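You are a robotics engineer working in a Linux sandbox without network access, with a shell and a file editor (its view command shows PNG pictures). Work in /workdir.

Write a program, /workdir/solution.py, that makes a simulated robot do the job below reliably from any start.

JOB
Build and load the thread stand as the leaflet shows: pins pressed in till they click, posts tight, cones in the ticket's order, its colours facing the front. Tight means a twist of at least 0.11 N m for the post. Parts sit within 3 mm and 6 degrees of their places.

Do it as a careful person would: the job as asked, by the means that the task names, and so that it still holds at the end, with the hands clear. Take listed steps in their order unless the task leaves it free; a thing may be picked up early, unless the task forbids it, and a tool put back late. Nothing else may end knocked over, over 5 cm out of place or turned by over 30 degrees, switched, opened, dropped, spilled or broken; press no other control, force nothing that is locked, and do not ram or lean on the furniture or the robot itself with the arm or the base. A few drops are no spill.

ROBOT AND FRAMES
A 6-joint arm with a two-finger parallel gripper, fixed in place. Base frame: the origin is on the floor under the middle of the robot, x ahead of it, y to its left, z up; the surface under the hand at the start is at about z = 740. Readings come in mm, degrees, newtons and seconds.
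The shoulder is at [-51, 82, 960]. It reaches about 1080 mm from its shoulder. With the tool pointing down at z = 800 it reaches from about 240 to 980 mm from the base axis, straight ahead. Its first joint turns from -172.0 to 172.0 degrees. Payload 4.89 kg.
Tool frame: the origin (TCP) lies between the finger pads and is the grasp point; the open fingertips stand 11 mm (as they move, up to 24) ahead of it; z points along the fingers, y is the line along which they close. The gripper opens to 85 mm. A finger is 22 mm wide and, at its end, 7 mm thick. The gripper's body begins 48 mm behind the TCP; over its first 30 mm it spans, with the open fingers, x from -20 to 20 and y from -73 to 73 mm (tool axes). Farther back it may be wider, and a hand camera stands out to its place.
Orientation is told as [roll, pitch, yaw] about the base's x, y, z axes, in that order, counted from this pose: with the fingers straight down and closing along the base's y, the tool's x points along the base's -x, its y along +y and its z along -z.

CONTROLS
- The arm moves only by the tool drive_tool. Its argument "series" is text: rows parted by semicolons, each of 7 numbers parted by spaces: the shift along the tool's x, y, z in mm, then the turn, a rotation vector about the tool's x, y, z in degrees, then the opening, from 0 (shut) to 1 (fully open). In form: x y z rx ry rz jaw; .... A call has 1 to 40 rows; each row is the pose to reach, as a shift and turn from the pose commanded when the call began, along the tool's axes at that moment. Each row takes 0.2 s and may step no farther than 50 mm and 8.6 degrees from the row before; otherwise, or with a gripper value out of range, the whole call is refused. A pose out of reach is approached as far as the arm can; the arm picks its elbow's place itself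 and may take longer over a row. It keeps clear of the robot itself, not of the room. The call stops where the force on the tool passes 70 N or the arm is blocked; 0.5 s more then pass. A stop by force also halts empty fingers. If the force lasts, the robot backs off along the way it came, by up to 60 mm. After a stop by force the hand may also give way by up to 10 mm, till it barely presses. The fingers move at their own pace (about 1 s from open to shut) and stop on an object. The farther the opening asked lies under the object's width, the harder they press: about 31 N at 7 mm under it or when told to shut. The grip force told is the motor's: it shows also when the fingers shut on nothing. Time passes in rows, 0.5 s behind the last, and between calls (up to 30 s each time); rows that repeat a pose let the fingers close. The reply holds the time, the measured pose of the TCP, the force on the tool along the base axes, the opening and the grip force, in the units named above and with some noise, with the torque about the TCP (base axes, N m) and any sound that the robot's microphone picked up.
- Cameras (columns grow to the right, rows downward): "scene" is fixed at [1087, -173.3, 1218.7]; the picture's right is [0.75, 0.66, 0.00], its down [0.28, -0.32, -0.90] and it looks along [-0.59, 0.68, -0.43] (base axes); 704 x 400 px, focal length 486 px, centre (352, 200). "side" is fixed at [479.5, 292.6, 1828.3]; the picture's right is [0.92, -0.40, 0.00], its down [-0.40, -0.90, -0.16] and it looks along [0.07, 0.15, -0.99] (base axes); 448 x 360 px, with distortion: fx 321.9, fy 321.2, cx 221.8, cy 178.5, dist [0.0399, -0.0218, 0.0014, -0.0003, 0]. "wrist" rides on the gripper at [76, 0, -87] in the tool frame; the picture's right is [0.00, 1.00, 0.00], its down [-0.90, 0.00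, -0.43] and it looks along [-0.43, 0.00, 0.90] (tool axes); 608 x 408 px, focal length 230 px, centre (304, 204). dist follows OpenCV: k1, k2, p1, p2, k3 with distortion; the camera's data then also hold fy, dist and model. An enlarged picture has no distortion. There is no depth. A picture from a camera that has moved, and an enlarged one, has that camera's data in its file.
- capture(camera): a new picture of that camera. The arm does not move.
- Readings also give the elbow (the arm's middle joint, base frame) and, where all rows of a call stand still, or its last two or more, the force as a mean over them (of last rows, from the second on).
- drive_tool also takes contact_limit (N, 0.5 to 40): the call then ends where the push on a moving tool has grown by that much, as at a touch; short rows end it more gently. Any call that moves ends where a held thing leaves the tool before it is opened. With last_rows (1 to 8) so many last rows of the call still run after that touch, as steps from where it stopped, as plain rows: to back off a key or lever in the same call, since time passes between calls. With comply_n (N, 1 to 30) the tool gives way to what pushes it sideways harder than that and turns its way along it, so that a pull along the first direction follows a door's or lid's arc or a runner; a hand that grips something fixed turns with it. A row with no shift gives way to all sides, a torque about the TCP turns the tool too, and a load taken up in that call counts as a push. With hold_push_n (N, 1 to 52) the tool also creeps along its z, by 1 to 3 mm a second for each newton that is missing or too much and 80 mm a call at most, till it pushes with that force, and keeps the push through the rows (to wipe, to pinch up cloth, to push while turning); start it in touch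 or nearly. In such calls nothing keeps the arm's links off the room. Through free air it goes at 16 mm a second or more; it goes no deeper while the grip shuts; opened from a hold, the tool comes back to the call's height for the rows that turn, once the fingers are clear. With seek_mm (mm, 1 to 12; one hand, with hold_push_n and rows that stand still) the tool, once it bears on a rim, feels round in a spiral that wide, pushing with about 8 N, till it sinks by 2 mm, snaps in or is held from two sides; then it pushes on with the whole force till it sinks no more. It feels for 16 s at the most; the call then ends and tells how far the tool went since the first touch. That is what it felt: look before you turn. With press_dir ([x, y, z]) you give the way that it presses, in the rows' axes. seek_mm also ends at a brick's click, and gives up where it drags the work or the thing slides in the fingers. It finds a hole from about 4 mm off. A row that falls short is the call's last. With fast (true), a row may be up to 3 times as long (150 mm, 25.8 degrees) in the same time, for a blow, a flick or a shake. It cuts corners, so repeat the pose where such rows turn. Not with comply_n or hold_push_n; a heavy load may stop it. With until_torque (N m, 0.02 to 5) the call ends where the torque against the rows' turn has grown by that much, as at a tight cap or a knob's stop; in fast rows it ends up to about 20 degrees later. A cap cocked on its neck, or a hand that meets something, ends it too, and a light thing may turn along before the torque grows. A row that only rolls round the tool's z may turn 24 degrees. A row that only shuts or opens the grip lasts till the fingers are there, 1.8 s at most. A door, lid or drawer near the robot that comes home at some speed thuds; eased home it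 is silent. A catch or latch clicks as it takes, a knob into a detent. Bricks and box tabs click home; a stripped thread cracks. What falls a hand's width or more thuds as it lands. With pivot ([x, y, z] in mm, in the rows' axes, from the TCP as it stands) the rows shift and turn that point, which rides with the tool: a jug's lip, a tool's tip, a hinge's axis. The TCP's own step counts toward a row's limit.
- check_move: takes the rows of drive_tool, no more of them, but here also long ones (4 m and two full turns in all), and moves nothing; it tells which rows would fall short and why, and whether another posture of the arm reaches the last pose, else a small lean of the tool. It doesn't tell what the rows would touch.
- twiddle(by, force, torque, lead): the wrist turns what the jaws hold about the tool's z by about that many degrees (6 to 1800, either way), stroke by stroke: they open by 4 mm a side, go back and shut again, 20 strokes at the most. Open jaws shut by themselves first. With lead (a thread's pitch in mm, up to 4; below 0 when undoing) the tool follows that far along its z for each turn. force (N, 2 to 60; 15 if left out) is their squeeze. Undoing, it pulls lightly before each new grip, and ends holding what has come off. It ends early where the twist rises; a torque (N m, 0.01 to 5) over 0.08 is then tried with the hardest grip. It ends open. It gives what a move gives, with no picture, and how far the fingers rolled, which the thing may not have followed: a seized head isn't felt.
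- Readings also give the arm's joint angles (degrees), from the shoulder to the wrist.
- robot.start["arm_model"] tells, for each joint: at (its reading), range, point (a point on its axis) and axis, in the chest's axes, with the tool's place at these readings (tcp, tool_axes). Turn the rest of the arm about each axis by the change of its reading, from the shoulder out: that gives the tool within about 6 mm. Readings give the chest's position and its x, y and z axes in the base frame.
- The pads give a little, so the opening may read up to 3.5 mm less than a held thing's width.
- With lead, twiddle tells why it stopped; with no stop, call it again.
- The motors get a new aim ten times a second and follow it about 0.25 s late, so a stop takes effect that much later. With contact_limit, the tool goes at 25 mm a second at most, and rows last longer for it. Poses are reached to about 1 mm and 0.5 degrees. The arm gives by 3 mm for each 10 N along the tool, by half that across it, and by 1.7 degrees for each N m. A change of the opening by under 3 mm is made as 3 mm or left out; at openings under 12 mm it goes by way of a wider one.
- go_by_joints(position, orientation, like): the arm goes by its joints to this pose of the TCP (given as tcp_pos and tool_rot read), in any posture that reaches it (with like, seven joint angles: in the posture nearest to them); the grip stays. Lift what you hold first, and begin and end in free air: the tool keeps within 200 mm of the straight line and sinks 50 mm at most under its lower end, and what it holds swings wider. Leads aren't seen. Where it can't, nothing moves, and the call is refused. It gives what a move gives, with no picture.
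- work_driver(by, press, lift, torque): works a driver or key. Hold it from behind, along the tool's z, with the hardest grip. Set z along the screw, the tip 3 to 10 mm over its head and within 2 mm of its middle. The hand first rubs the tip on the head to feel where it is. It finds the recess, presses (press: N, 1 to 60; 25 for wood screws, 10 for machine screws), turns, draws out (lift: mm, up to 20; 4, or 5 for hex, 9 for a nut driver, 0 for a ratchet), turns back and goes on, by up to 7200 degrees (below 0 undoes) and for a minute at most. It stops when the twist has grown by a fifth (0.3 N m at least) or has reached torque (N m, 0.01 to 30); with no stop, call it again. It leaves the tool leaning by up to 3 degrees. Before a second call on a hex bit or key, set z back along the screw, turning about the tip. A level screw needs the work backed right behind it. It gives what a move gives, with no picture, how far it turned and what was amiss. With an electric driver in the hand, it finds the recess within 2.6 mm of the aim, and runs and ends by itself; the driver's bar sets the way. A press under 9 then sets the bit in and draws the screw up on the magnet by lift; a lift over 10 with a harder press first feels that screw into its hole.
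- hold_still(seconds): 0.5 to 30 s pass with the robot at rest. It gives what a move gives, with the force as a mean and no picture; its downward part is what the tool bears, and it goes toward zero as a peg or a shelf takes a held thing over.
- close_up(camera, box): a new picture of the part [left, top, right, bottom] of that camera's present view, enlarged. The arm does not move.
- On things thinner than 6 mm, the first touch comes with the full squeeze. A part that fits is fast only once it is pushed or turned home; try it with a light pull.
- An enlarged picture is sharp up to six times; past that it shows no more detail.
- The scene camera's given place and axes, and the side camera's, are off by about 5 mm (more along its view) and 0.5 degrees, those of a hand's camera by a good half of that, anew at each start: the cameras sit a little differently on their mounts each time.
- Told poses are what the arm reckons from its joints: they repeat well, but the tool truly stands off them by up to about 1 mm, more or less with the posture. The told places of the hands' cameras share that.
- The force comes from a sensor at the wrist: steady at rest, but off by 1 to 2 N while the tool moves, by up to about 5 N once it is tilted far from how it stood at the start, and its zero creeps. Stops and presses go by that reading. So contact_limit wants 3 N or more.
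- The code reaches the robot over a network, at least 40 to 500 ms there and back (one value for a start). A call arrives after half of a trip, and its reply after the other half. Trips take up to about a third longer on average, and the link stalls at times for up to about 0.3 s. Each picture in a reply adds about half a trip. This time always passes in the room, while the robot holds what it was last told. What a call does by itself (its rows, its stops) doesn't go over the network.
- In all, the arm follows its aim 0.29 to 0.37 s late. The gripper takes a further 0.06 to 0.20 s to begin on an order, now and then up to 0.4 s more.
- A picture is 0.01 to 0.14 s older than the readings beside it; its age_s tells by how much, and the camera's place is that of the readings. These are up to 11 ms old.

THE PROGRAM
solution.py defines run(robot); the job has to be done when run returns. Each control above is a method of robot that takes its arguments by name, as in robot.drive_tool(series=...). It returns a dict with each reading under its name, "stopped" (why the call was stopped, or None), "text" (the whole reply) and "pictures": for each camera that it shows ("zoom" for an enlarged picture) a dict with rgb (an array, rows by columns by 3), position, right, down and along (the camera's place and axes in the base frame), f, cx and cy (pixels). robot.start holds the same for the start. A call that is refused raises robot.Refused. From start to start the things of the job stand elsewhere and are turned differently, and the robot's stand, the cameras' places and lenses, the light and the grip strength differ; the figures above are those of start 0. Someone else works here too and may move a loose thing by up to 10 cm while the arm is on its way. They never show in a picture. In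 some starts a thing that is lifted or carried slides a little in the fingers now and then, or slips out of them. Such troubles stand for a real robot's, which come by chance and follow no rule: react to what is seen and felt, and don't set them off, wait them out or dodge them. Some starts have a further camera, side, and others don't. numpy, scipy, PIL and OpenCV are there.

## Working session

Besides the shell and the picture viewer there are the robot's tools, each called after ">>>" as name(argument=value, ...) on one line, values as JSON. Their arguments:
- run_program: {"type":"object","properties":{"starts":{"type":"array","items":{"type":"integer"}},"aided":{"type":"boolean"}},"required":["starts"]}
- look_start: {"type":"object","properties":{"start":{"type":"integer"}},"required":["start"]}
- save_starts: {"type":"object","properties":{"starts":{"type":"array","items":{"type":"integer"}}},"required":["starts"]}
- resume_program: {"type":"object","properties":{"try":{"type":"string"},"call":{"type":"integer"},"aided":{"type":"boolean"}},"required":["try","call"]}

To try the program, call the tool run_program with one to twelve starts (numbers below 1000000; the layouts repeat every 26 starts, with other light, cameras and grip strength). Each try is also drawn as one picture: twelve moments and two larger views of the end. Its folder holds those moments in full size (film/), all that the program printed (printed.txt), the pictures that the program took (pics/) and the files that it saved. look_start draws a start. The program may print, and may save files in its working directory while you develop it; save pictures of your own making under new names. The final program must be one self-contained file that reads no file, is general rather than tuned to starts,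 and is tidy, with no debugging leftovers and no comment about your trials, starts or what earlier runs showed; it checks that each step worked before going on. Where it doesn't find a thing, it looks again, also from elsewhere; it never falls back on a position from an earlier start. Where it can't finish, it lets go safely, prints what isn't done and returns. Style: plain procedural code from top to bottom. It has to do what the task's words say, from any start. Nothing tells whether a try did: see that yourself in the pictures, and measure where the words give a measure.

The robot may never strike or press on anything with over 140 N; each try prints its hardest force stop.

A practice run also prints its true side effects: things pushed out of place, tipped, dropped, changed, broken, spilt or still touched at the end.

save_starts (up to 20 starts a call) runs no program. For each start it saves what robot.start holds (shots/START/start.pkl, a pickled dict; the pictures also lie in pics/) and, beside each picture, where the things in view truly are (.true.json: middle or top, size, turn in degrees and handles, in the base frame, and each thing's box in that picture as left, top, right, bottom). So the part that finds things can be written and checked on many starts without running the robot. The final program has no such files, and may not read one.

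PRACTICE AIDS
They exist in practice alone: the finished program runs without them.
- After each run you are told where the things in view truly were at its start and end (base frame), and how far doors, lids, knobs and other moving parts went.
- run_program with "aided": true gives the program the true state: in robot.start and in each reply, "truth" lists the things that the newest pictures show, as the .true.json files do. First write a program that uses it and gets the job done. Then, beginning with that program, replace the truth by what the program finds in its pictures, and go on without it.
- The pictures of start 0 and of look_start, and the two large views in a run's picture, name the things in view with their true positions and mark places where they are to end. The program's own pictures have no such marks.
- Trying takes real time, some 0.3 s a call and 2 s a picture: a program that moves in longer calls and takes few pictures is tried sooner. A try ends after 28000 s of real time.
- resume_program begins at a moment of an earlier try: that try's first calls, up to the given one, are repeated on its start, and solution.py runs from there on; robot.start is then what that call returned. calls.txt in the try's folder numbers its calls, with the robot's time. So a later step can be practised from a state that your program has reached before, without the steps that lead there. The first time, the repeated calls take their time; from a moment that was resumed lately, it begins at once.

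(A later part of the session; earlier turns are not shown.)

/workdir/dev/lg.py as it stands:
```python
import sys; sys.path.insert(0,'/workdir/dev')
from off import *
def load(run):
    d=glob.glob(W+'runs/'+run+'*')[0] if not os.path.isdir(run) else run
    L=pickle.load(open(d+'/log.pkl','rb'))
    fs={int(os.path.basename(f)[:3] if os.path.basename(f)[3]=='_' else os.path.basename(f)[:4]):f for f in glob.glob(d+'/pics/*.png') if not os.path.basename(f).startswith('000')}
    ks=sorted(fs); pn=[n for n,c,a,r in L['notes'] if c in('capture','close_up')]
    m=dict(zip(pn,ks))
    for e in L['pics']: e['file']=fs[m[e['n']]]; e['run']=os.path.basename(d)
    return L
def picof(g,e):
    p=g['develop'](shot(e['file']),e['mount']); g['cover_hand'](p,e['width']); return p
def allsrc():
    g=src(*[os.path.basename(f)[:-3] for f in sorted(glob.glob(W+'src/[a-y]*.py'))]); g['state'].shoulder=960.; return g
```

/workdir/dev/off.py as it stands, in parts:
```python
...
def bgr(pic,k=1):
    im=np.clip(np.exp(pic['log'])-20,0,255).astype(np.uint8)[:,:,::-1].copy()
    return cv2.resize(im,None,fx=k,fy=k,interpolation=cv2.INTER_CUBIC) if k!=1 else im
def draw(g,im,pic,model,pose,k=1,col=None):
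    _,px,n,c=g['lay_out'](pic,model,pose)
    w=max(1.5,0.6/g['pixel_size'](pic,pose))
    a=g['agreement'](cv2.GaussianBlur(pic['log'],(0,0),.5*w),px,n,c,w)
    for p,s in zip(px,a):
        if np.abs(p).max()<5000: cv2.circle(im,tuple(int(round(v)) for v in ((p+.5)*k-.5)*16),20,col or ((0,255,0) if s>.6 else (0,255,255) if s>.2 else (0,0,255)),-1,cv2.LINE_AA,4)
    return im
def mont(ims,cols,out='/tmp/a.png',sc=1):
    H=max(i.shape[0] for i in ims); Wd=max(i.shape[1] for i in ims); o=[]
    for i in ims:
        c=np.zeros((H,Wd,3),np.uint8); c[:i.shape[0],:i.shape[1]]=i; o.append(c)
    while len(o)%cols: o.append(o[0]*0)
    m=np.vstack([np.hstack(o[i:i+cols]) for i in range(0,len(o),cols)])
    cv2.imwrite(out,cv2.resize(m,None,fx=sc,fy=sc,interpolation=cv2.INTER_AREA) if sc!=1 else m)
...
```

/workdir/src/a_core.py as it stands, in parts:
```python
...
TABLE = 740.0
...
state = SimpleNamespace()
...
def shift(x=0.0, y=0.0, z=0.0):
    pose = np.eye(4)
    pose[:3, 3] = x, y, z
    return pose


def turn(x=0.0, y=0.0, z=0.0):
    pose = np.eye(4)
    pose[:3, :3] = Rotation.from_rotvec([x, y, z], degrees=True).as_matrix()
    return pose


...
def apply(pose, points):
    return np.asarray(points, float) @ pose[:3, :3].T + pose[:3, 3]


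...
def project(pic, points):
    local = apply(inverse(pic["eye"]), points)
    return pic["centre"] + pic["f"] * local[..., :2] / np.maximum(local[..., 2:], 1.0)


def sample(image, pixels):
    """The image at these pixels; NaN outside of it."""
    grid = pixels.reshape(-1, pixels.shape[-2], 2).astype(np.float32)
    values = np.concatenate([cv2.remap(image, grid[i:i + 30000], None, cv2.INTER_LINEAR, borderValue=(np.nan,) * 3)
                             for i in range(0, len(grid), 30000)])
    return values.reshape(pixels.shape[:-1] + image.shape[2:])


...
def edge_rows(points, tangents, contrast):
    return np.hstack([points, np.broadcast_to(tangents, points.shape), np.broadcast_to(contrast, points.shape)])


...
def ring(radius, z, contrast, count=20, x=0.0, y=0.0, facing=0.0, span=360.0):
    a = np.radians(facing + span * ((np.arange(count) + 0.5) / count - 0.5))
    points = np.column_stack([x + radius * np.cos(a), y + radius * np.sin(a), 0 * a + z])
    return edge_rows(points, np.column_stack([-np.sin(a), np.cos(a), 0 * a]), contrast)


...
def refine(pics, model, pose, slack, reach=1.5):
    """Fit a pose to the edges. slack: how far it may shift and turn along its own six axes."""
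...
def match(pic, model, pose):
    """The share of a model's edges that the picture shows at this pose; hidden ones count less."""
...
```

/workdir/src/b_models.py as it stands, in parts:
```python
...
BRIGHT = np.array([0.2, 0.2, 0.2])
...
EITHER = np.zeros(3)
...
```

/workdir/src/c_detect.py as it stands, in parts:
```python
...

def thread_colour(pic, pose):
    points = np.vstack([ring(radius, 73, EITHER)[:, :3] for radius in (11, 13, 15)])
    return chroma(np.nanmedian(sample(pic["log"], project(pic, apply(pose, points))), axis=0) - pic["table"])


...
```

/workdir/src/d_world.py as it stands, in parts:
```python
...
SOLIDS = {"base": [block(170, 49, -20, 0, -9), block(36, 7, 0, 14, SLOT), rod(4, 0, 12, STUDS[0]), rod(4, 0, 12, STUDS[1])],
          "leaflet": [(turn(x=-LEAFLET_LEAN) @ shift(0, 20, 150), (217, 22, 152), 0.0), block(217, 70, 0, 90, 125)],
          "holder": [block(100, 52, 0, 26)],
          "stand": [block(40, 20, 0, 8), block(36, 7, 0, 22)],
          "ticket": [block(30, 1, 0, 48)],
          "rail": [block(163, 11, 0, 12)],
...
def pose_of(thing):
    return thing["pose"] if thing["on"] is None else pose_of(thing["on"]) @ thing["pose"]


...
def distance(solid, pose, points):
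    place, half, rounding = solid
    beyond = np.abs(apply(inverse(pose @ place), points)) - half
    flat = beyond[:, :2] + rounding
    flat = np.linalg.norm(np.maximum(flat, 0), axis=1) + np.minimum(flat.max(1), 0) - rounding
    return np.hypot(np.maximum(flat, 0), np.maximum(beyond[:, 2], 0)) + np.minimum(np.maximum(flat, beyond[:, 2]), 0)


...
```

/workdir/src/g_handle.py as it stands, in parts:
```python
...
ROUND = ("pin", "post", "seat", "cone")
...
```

View /tmp/a.png

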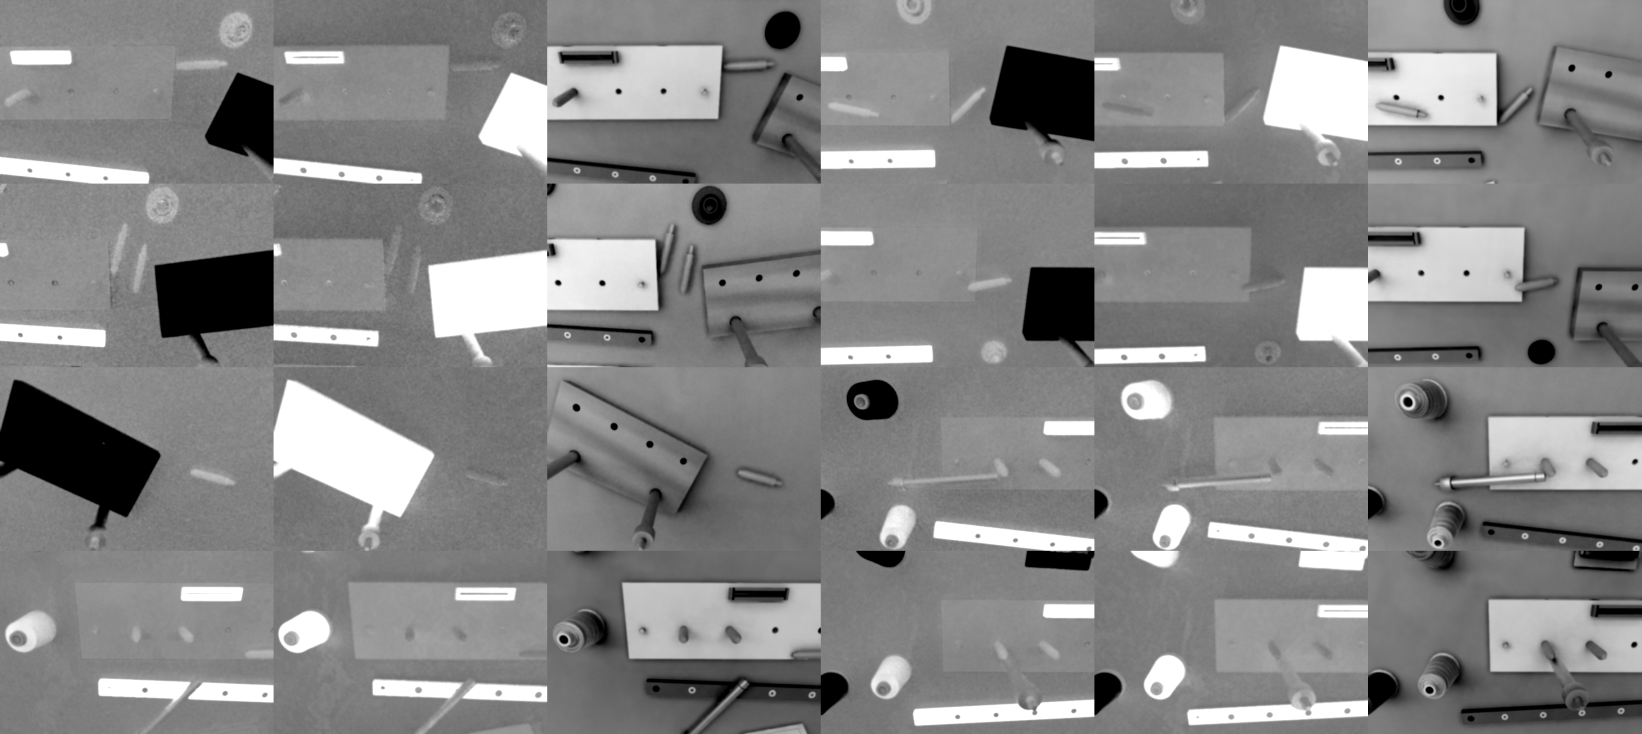

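```bash
cd /workdir && cat > /tmp/s14.py <<'E'
import sys; sys.path.insert(0,'/workdir/dev')
from lg import *
g=allsrc(); np.set_printoptions(precision=3,suppress=True,linewidth=200)
N={'seat': 'cone seat', 'cone': 'embroidery cone', 'rail': 'guide rail', 'ticket': 'colour ticket', 'pin': 'spool pin', 'post': 'post'}
f=lambda t:np.array([t.mean(),t[0]-t[1],t[2]-t[1]])
for s in range(26,34):
    L=load(f'016_start{s}'); out={}
    for e in L['pics']:
        if e.get('tag')!='wide' or e['kind'] not in('pin','post'): continue
        p=picof(g,e); pl,tint,val=g['plan_view'](p,740); im=cv2.GaussianBlur(p['log'],(0,0),1.0)-p['table']
        B=[P for k,P,o in e['things'] if k=='base'][0]
        def at(pts):
            pts=np.atleast_2d(np.array(pts,float)); ok=g['in_view'](p,pts); return g['sample'](im,g['project'](p,pts))[ok]
        out.setdefault('base',[]).extend(at(g['apply'](B,[(u,-35,0) for u in (-140,-100,-60,60,100,140)])))
        out.setdefault('side',[]).extend(at(g['apply'](B,[(u,-58,-10) for u in (-140,-100,-60,60,100,140)])))
        for t in e['truth']:
            if t['name']=='spool pin' and t['tilt']>50: out.setdefault('lying',[]).extend(at(t['centre']))
            elif t['name']=='spool pin': out.setdefault('stand',[]).extend(at(np.array(t['centre'])+[0,0,10]))
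            elif t['name']=='cone seat': out.setdefault('seat',[]).extend(at(np.array(t['centre'])+[17,0,-7]))
        tt=im[(np.abs(im).max(-1)<.15)]; out.setdefault('sd',[]).append(np.array([0,0,1.5*np.median(np.abs(tt[:,2]-tt[:,1]))]))
    print(s,' '.join(f"{k}{np.median([f(t) for t in v],0)}" for k,v in out.items() if len(v)))
E
python3 /tmp/s14.py
```

```text
26 base[0.566 0.015 0.025] side[0.439 0.002 0.025] seat[-0.523  0.004  0.066] stand[-0.066  0.008  0.057] sd[0.004 0.    0.012] lying[0.131 0.006 0.056]
27 base[0.54  0.016 0.037] side[0.43  0.008 0.034] seat[-0.549  0.006  0.063] stand[-0.164  0.008  0.059] lying[0.116 0.    0.071] sd[0.004 0.    0.012]
28 base[0.527 0.018 0.024] side[0.462 0.007 0.021] seat[-0.517  0.003  0.06 ] stand[-0.262  0.002  0.052] lying[ 0.136 -0.     0.062] sd[0.004 0.    0.011]
29 base[0.586 0.02  0.029] side[0.426 0.007 0.022] seat[-0.488 -0.001  0.062] stand[-0.19   0.004  0.06 ] lying[0.04  0.008 0.065] sd[0.005 0.    0.014]
30 base[0.495 0.011 0.022] side[0.365 0.001 0.021] seat[-0.765  0.003  0.056] stand[-0.104  0.003  0.05 ] lying[0.096 0.005 0.06 ] sd[0.003 0.    0.009]
31 base[0.609 0.015 0.026] side[0.52  0.006 0.025] seat[-0.844  0.008  0.049] stand[-0.13  -0.001  0.052] lying[0.16  0.004 0.062] sd[0.003 0.    0.009]
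32 base[0.547 0.019 0.026] side[0.435 0.01  0.025] seat[-0.543  0.009  0.065] stand[-0.105  0.009  0.053] lying[0.139 0.008 0.065] sd[0.004 0.    0.011]
33 base[0.533 0.016 0.031] side[0.465 0.01  0.029] seat[-0.528  0.01   0.06 ] stand[-0.206  0.005  0.059] lying[0.133 0.001 0.069] sd[0.004 0.    0.013]
```

```bash
cd /workdir && cat > dev/fall0.py <<'E'
def lathe(*profile):
    """The corner points of a convex round piece with this profile of (radius, z)."""
    return np.vstack([ring(radius, z, EITHER, 24)[:, :3] for radius, z in profile])


def brick(half_x, half_y, z0, z1):
    return np.array([(x, y, z) for x in (-half_x, half_x) for y in (-half_y, half_y) for z in (z0, z1)], float)


SHAPES = {"pin": [lathe((3.5, 0), (3.5, 12)), lathe((6, 12), (6, 58), (3, 69))],
          "post": [lathe((7, 0), (7, 132)), lathe((11, 132), (11, 149)), lathe((4, 149), (4, 158), (2.2, 165))],
          "seat": [lathe((22, 0), (22, 4.5)), lathe((12.5, 4), (12.5, 18), (9.5, 22))],
          "cone": [lathe((22, 5), (17.7, 73))],
          "rail": [brick(163, 11, 0, 12)],
          "ticket": [brick(30, 1, 0, 48)]}


def silhouette(kind, contrast):
    """The edge model of a part's outline, however it lies."""
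    def edges(eye):
        ahead = (middle_of(kind) - eye) / np.linalg.norm(middle_of(kind) - eye)
        right = np.cross(ahead, (0.3, 0.5, 0.81))
        axes = np.column_stack([right, np.cross(right, ahead)]) / np.linalg.norm(right)

        def flat(points):
            return (1000 * ((points - eye) @ axes) / ((points - eye) @ ahead)[:, None]).astype(np.float32)

        loops = [piece[cv2.convexHull(flat(piece), returnPoints=False)[:, 0]] for piece in SHAPES[kind]]
        pitch = np.ptp(np.vstack(loops), axis=0).max() / 25
        rows = []
        for loop in loops:
            sides = np.roll(loop, -1, 0) - loop
            ends = np.cumsum(np.linalg.norm(sides, axis=1))
            marks = np.arange(pitch / 2, ends[-1], pitch)
            index = np.searchsorted(ends, marks)
            tangents = sides[index] / np.linalg.norm(sides[index], axis=1, keepdims=True)
            points = loop[index] + sides[index] - tangents * (ends[index] - marks)[:, None]
            free = [all(cv2.pointPolygonTest(flat(other), point.tolist(), True) < -0.5 for other in loops if other is not loop) for point in flat(points)]
            rows.append(edge_rows(points, tangents, contrast)[free])
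        return np.vstack(rows)
    return edges


def middle_of(kind):
    points = np.vstack(SHAPES[kind])
    return (points.min(0) + points.max(0)) / 2


def ramp(value, low, high):
    return np.clip((value - low) / (high - low), 0, 1)


def likeness(pic, part):
    """How much each pixel looks like this part, from 0 to 1."""
    tint = cv2.GaussianBlur(pic["log"], (0, 0), 1.2) - state.table
    light, red, blue = tint.mean(-1), tint[..., 0] - tint[..., 1], tint[..., 2] - tint[..., 1]
    if part["kind"] == "pin":
        return ramp(blue, 0.02, 0.05) * ramp(blue, 0.16, 0.12) * ramp(np.abs(red), 0.12, 0.08) * ramp(light, 0.42, 0.3) * ramp(light, -0.9, -0.7)
    if part["kind"] == "post":
        scale = pic["f"] / (pic["eye"][2, 3] - TABLE)
        coded = np.clip(100 * np.dstack([light, 2 * red, 2 * blue]) + 128, 0, 255).astype(np.uint8)
        odd = np.abs(coded - cv2.medianBlur(coded, min(int(45 * scale), 200) | 1).astype(np.float32)).max(-1)
        return cv2.morphologyEx(ramp(odd, 5, 12), cv2.MORPH_CLOSE, np.ones((int(4 * scale) | 1,) * 2))
    if part["kind"] == "seat":
        return ramp(light, -0.3, -0.5) * ramp(np.ptp(tint, axis=-1), 0.25, 0.15)
    if part["kind"] == "rail":
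        return ramp(blue, 0.15, 0.3) * ramp(red, 0.02, 0.08)
    if part["kind"] == "cone":
        own = np.array([part["colour"][0] - part["colour"][1], part["colour"][2] - part["colour"][1]])
        share = (red * own[0] + blue * own[1]) / (own @ own)
        return ramp(share, 0.3, 0.6) * ramp(np.hypot(red - share * own[0], blue - share * own[1]) / np.linalg.norm(own), 0.5, 0.3)
    return ramp(np.abs(tint).max(-1), 0.1, 0.2)


def matte(pic, part):
    """The picture with the part's look in place of its colours; known things count as unsure."""
    mask = likeness(pic, part).astype(np.float32)
    unsure = 1 - pic["clear"]
    for thing in state.things:
        for place, half, _ in SOLIDS[thing["kind"]][thing["kind"] in ("base", "holder"):]:
            corners = project(pic, apply(pose_of(thing) @ place, brick(half[0], half[1], -half[2], half[2])))
            cv2.fillConvexPoly(unsure, cv2.convexHull(np.clip(corners, -9999, 9999).astype(np.int32)), 1)
    mask = np.where(pic["clear"] < 0.5, 0.4, np.where(unsure > 0.5, np.minimum(mask, 0.4), mask))
    return dict(pic, log=np.dstack([mask] * 3) * 0.3)


def scatter(poses, mm, degrees, count):
    """Random poses round these."""
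    poses = poses[state.dice.integers(len(poses), size=count)].copy()
    poses[:, :3, :3] = Rotation.from_rotvec(state.dice.normal(0, degrees, (count, 3)), degrees=True).as_matrix() @ poses[:, :3, :3]
    poses[:, :3, 3] += state.dice.normal(0, mm, (count, 3))
    return poses


def coverage(mattes, blur, points):
    """How well these points fall on the part in all pictures."""
    values = [np.nan_to_num(sample(cv2.GaussianBlur(pic["log"][..., 0], (0, 0), blur * pic["f"] / (pic["eye"][2, 3] - TABLE)), project(pic, points)) / 0.3, nan=0.4) for pic in mattes]
    return np.prod(np.array(values) + 0.05, axis=0) ** (1 / len(mattes))


def room_at(points):
    """How far these points are from the table and the known things."""
    return np.min([points[:, 2] - TABLE] + [distance(solid, pose_of(thing), points) for thing in state.things for solid in SOLIDS[thing["kind"]]], axis=0)


def body_points(kind):
    """Points spread through a part, about its middle."""
    points = []
    for piece in SHAPES[kind]:
        count = 4 + int(36 * np.ptp(piece, axis=0).max() / sum(np.ptp(other, axis=0).max() for other in SHAPES[kind]))
        a, b = (piece[state.dice.integers(len(piece), size=count)] for _ in range(2))
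        share = state.dice.random((count, 1))
        points.append(0.85 * (a * share + b * (1 - share)) + 0.15 * piece.mean(0))
    return np.vstack(points) - middle_of(kind)


def find_anyhow(pics, part, around, reach=200):
    kind = part["kind"]
    mattes = [matte(pic, part) for pic in pics]
    ticks = np.arange(-reach, reach, 4.0)
    places = np.array(np.meshgrid(around[0] + ticks, around[1] + ticks, np.arange(TABLE + 4, TABLE + 130, 4.0))).reshape(3, -1, len(ticks)).transpose(1, 2, 0)
    scores = coverage(mattes, 2.0, places).ravel()
    places = places.reshape(-1, 3)[np.argsort(-scores)[:6000]]
    places = places[room_at(places) > 1]
    body = body_points(kind)
    found = []
    while len(places) > 3 and len(found) < 5:
        near = np.linalg.norm(places - places[0], axis=1) < 15 + 0.5 * np.ptp(body, axis=0).max()
        poses = np.array([shift(*place) for place in places[near][:400]])
        places = places[~near]
        for mm, degrees, count in ((2, 180, 12000), (4, 15, 4000), (3, 8, 3000), (2, 5, 2000), (1.2, 3, 2000), (0.7, 1.5, 1000)):
            poses = scatter(poses, mm, degrees, count)
            points = body @ poses[:, :3, :3].transpose(0, 2, 1) + poses[:, None, :3, 3]
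            scores = coverage(mattes, max(mm, 1), points).mean(1) - 0.03 * np.maximum(TABLE - points[..., 2].min(1), 0)
            poses = poses[np.argsort(-scores)[:count // 100]]
        model = silhouette(kind, BRIGHT)
        for flip in (turn(), turn(x=180)):
            pose = poses[0] @ flip @ shift(*-middle_of(kind))
            for near in (6.0, 2.0):
                pose = refine(mattes, model, pose, (5, 5, 5, 10, 10, 0 if kind in ROUND else 10), near)
            room = room_at(apply(pose, np.vstack(SHAPES[kind]))).min()
            found.append((np.mean([match(pic, model, pose) for pic in mattes]), scores.max(), room, pose))
    return sorted(found, key=lambda f: -f[0]), mattes
E
cat > /tmp/f1.py <<'E'
import sys,time; sys.path.insert(0,'/workdir/dev')
from lg import *
g=allsrc(); exec(open(W+'dev/fall0.py').read(),g); st=g['state']; st.dice=np.random.default_rng(0)
N={'seat': 'cone seat', 'cone': 'embroidery cone', 'rail': 'guide rail', 'ticket': 'colour ticket', 'pin': 'spool pin', 'post': 'post'}
H=dict(seat=22, cone=85, rail=12, ticket=48, pin=69, post=165)
kind=sys.argv[1]; ims=[]
for s in eval(sys.argv[2]) if len(sys.argv)>2 else range(26,34):
    L=load(f'016_start{s}')
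    p0=picof(g,L['pics'][2]); g['plan_view'](p0,740); st.table=p0['table']
    es=[e for e in L['pics'] if e.get('tag')=='zoom' and e['kind']==kind]
    for i in range(0,len(es),3):
        e=es[i]; pics=[picof(g,x) for x in es[i:i+3]]
        st.things=[dict(kind=k,on=None,pose=P) for k,P,o in e['things']]
        part=dict(kind=kind)
        if kind=='cone':
            prev=[x for x in L['pics'] if x['n']<e['n'] and x.get('tag')=='locate'][-1]; pp=picof(g,prev); pp['table']=st.table
            part['colour']=g['thread_colour'](pp,prev['est'])
        t0=time.time(); found,mattes=g['find_anyhow'](pics,part,e['where']); dt=time.time()-t0
        tr=[t for x in es[i:i+3] for t in x['truth'] if t['name']==N[kind]]
        out=f"{s}:{e['n']} {dt:.1f}s"
        for sc,cov,room,P in found[:3]:
            mid=g['apply'](P,(0,0,H[kind]/2)); t=min(tr,key=lambda t:np.linalg.norm(mid-t['centre']))
            out+=f" | {sc:.2f} c{cov:.2f} r{room:.0f} e{np.round(mid-t['centre']).astype(int).tolist()} t{np.degrees(np.arccos(P[2,2])):.0f}/{t['tilt']}"
        print(out,flush=True)
        im=np.clip(mattes[0]['log']/.3*160+bgr(pics[0])*.35,0,255).astype(np.uint8)
        if found: draw(g,im,mattes[0],g['silhouette'](kind,g['BRIGHT']),found[0][3])
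        cv2.putText(im,out[:7],(3,24),0,.8,(0,0,255),2); ims.append(im)
mont(ims,6 if len(ims)>16 else 4,sc=.45 if len(ims)>16 else .6)
E
python3 /tmp/f1.py pin
```

```text
26:95 0.8s | 0.38 c0.63 r-10 e[0, 1, -4] t2/0 | 0.36 c0.63 r-11 e[3, 0, -3] t174/0 | 0.00 c0.45 r21 e[-121, 149, -19] t86/0
26:119 0.9s | 0.69 c0.96 r-2 e[-1, -2, 1] t83/90 | 0.63 c0.96 r-5 e[0, -2, 0] t102/90 | 0.26 c0.41 r-11 e[18, 167, -47] t91/0
27:98 0.9s | 0.65 c0.93 r-4 e[-1, 1, -2] t84/90 | 0.57 c0.93 r-4 e[0, -1, 0] t100/90 | 0.29 c0.43 r-9 e[60, 67, -46] t92/1
27:122 0.9s | 0.57 c0.78 r-2 e[0, -1, 0] t95/90 | 0.48 c0.78 r-3 e[5, -7, -2] t85/90 | 0.44 c0.74 r0 e[1, 1, 0] t90/90
28:96 0.9s | 0.72 c0.97 r-7 e[2, -2, -2] t78/90 | 0.72 c0.95 r-9 e[1, 0, -5] t79/90 | 0.67 c0.97 r-7 e[2, -2, -2] t104/90
28:119 0.9s | 0.70 c0.95 r1 e[-1, 0, -1] t84/90 | 0.60 c0.97 r-7 e[3, -4, 4] t114/90 | 0.58 c0.95 r0 e[-1, 1, -3] t97/90
29:94 0.9s | 0.54 c0.82 r-4 e[3, 0, -2] t94/90 | 0.46 c0.82 r-2 e[1, 0, 0] t94/90 | 0.05 c0.45 r63 e[-3, 65, 76] t60/1
29:118 0.9s | 0.53 c0.74 r-2 e[1, 0, -1] t92/90 | 0.53 c0.80 r-2 e[2, 0, -2] t91/90 | 0.44 c0.74 r-4 e[1, 0, -2] t84/90
30:96 1.0s | 0.49 c0.93 r-13 e[-1, 2, -10] t106/90 | 0.48 c0.93 r-10 e[-2, 2, -6] t81/90 | 0.35 c0.59 r-10 e[-24, 161, -45] t93/0
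30:120 0.9s | 0.47 c0.89 r1 e[0, 0, 2] t178/1 | 0.47 c0.87 r1 e[0, 0, 2] t179/1 | 0.46 c0.89 r-0 e[-1, 0, 1] t2/1
31:95 1.0s | 0.71 c0.99 r-5 e[0, -1, -2] t62/65 | 0.71 c0.94 r-5 e[0, -1, -2] t61/65 | 0.66 c0.99 r-6 e[-1, 0, -3] t119/65
31:118 0.9s | 0.78 c0.95 r-5 e[0, 0, -3] t62/65 | 0.78 c0.91 r-5 e[0, 0, -3] t62/65 | 0.73 c0.91 r-5 e[0, 0, -3] t118/65
32:97 0.9s | 0.49 c0.77 r1 e[0, 0, 1] t89/90 | 0.42 c0.77 r1 e[0, 0, 1] t90/90 | 0.40 c0.70 r1 e[6, 1, 1] t91/90
32:121 0.9s | 0.53 c0.74 r4 e[0, 1, 1] t83/90 | 0.48 c0.74 r4 e[-1, 1, 0] t102/90 | 0.37 c0.66 r2 e[-20, 5, -10] t61/90
33:95 1.0s | 0.66 c0.92 r-2 e[0, 1, -1] t88/90 | 0.57 c0.92 r-4 e[0, 1, -2] t95/90 | 0.32 c0.76 r-2 e[-8, 10, 27] t174/90
33:118 0.9s | 0.34 c0.76 r1 e[-6, 3, 28] t160/90 | 0.34 c0.81 r-2 e[-7, 5, 26] t21/90 | 0.33 c0.76 r1 e[-7, 3, 29] t20/90
```

View /tmp/a.png

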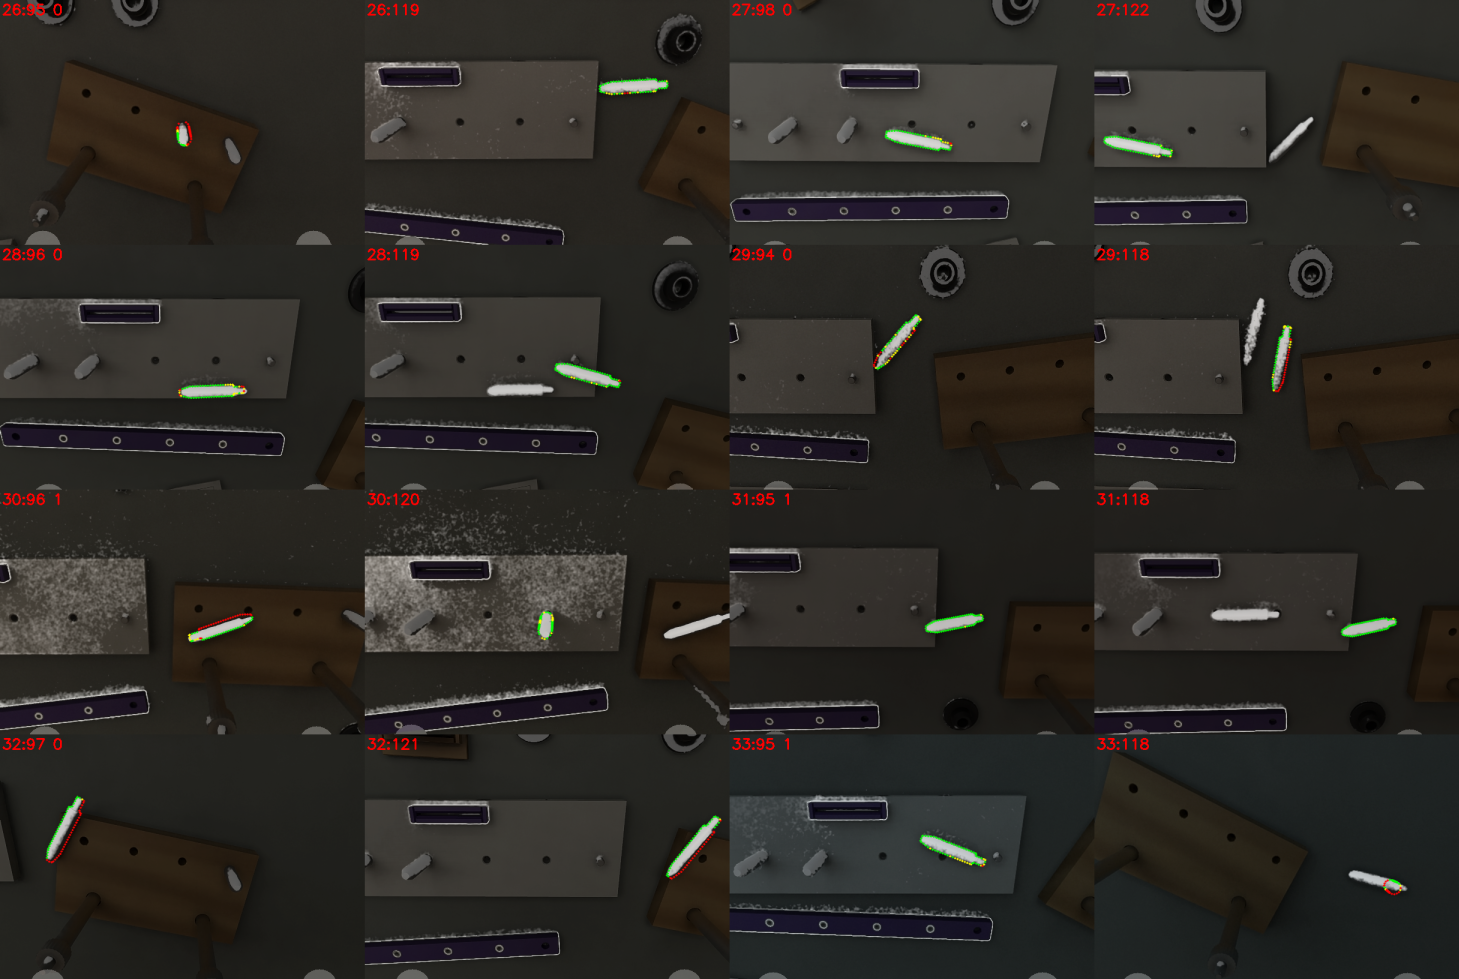

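```bash
cd /workdir && python3 /tmp/f1.py post | cut -c1-150 && cp /tmp/a.png /tmp/b.png && python3 /tmp/f1.py cone "(27,28,31,32,33)" | cut -c1-110
```

```text
26:143 1.1s | 0.22 c1.05 r-2 e[2, 12, -2] t90/104 | 0.21 c1.03 r-2 e[10, -14, 25] t129/104 | 0.17 c1.05 r-9 e[5, 11, -14] t86/104
26:166 1.1s | 0.25 c1.05 r-8 e[-2, -1, -4] t87/90 | 0.22 c0.98 r-7 e[-48, 74, -2] t87/90 | 0.22 c0.98 r-9 e[-50, 80, -7] t89/90
27:146 1.0s | 0.34 c0.97 r-6 e[-47, 86, -16] t89/94 | 0.32 c1.04 r-7 e[49, -11, -16] t89/94 | 0.31 c0.97 r-7 e[-45, 84, -17] t89/94
27:169 1.0s | 0.38 c0.97 r-7 e[-44, 105, -18] t92/90 | 0.29 c0.97 r-10 e[-44, 106, -18] t86/90 | 0.12 c1.05 r-4 e[5, -1, -8] t93/90
28:143 1.0s | 0.32 c0.74 r-10 e[-38, -97, -5] t92/95 | 0.24 c0.92 r-5 e[-12, -1, -9] t89/95 | 0.20 c0.92 r-12 e[-6, -2, -6] t99/95
28:167 1.0s | 0.32 c0.90 r-9 e[74, -19, -90] t90/0 | 0.27 c0.90 r-10 e[71, -16, -89] t92/0 | 0.25 c0.98 r-5 e[19, 7, -42] t147/0
29:142 0.9s | 0.37 c0.84 r-10 e[73, -67, -16] t87/89 | 0.31 c0.84 r-10 e[76, -69, -19] t88/89 | 0.29 c0.66 r-10 e[32, -160, -14] t89/89
29:165 0.9s | 0.29 c0.87 r-3 e[8, 8, 2] t10/0 | 0.25 c0.87 r-9 e[-23, 43, -14] t101/89 | 0.19 c0.87 r-13 e[-24, 44, -13] t82/89
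30:144 0.9s | 0.34 c0.86 r-7 e[47, 136, 0] t91/100 | 0.31 c0.75 r-10 e[-24, 73, -13] t90/100 | 0.26 c0.86 r-7 e[49, 139, -5] t94/100
30:169 0.9s | 0.26 c0.94 r2 e[-10, 7, -3] t10/0 | 0.22 c0.91 r-13 e[-46, 47, -30] t162/0 | 0.18 c0.97 r5 e[-12, 9, -12] t167/0
31:142 1.0s | 0.26 c0.92 r-1 e[5, 10, -5] t11/0 | 0.24 c0.82 r-24 e[171, -111, -34] t28/0 | 0.18 c0.82 r-3 e[157, -111, -13] t155/0
31:165 0.9s | 0.25 c1.05 r5 e[0, -1, 2] t92/90 | 0.24 c0.96 r14 e[28, -64, 62] t167/90 | 0.17 c0.96 r-4 e[30, -64, 45] t13/90
32:145 0.9s | 0.24 c0.75 r-0 e[26, -94, -92] t88/0 | 0.22 c0.94 r-10 e[20, -12, -27] t154/0 | 0.19 c0.75 r-9 e[29, -91, -93] t95/0
32:170 0.9s | 0.17 c0.93 r-7 e[-7, 7, -18] t12/0 | 0.16 c0.95 r-7 e[-11, 8, -31] t165/0 | 0.16 c0.93 r-7 e[-11, 9, -30] t165/0
33:142 0.9s | 0.36 c0.74 r-9 e[102, -88, -91] t89/0 | 0.34 c0.74 r-9 e[109, -95, -92] t93/0 | 0.24 c0.85 r-10 e[-34, -10, -36] t155/0
33:166 0.9s | 0.22 c1.00 r-11 e[21, 16, -44] t153/0 | 0.14 c1.00 r-1 e[24, 10, -31] t30/0 | 0.14 c1.00 r-9 e[14, -3, -16] t170/0
27:264 0.7s | 0.61 c0.83 r3 e[0, 1, 0] t13/14 | 0.59 c0.88 r4 e[0, 1, 0] t13/14 | 0.42 c0.83 r1 e[0, -3, -10] 
27:288 0.7s | 0.74 c0.94 r3 e[1, -1, -1] t4/0 | 0.71 c0.93 r5 e[0, 0, -1] t1/0 | 0.48 c0.93 r1 e[-1, 0, -9] t1
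27:312 0.7s | 0.72 c0.62 r10 e[1, -1, 5] t3/0 | 0.40 c0.77 r-26 e[-1, 4, -56] t172/0 | 0.39 c0.62 r2 e[-3, -2,
28:262 0.7s | 0.26 c0.92 r-5 e[-1, -8, 9] t162/95 | 0.25 c0.93 r-5 e[-1, -15, 13] t3/95 | 0.22 c0.92 r-6 e[-1,
28:286 0.7s | 0.68 c0.88 r5 e[0, 1, 0] t1/0 | 0.67 c0.76 r5 e[0, 1, 0] t1/0 | 0.36 c0.88 r-4 e[1, -2, -16] t17
28:309 0.6s | 0.70 c0.99 r5 e[0, 0, 0] t0/0 | 0.70 c0.87 r5 e[1, 0, 0] t0/0 | 0.55 c0.99 r-2 e[0, -2, -14] t17
31:260 0.7s | 0.31 c0.71 r17 e[-17, -10, 23] t170/85 | 0.28 c0.71 r18 e[-18, -13, 33] t16/85 | 0.26 c0.99 r-11
31:284 0.7s | 0.62 c0.82 r1 e[-3, -2, 3] t81/87 | 0.61 c0.82 r1 e[-3, -2, 3] t82/87 | 0.36 c0.82 r-2 e[4, 3, 1
31:308 0.7s | 0.59 c0.89 r4 e[0, 0, -1] t0/0 | 0.58 c0.84 r4 e[0, 0, -1] t0/0 | 0.34 c0.89 r-4 e[1, -2, -16] t
32:267 0.7s | 0.29 c0.98 r-1 e[4, 9, 21] t18/95 | 0.27 c0.98 r-2 e[4, 9, 21] t21/95 | 0.20 c0.98 r-4 e[7, 9, 1
32:290 0.7s | 0.79 c0.97 r5 e[-1, 0, 0] t0/0 | 0.79 c0.97 r5 e[-1, 0, 0] t0/0 | 0.48 c0.65 r3 e[3, 3, 1] t11/0
32:313 0.6s | 0.66 c0.94 r5 e[0, -1, 0] t0/0 | 0.66 c0.90 r5 e[0, -1, 0] t0/0 | 0.50 c0.94 r-2 e[0, -3, -13] t
33:260 0.7s | 0.47 c1.05 r-9 e[-3, 3, 6] t139/95 | 0.46 c1.05 r-9 e[3, -5, 5] t27/95 | 0.43 c1.05 r-10 e[4, -5
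33:284 0.7s | 0.49 c0.76 r-4 e[0, 3, 1] t113/101 | 0.39 c0.70 r-4 e[0, 12, -3] t104/101 | 0.27 c0.76 r-7 e[0, 
33:308 0.7s | 0.77 c0.91 r4 e[2, 0, 0] t4/0 | 0.73 c0.78 r5 e[0, 1, 0] t1/0 | 0.50 c0.91 r-9 e[1, -1, -19] t17
```

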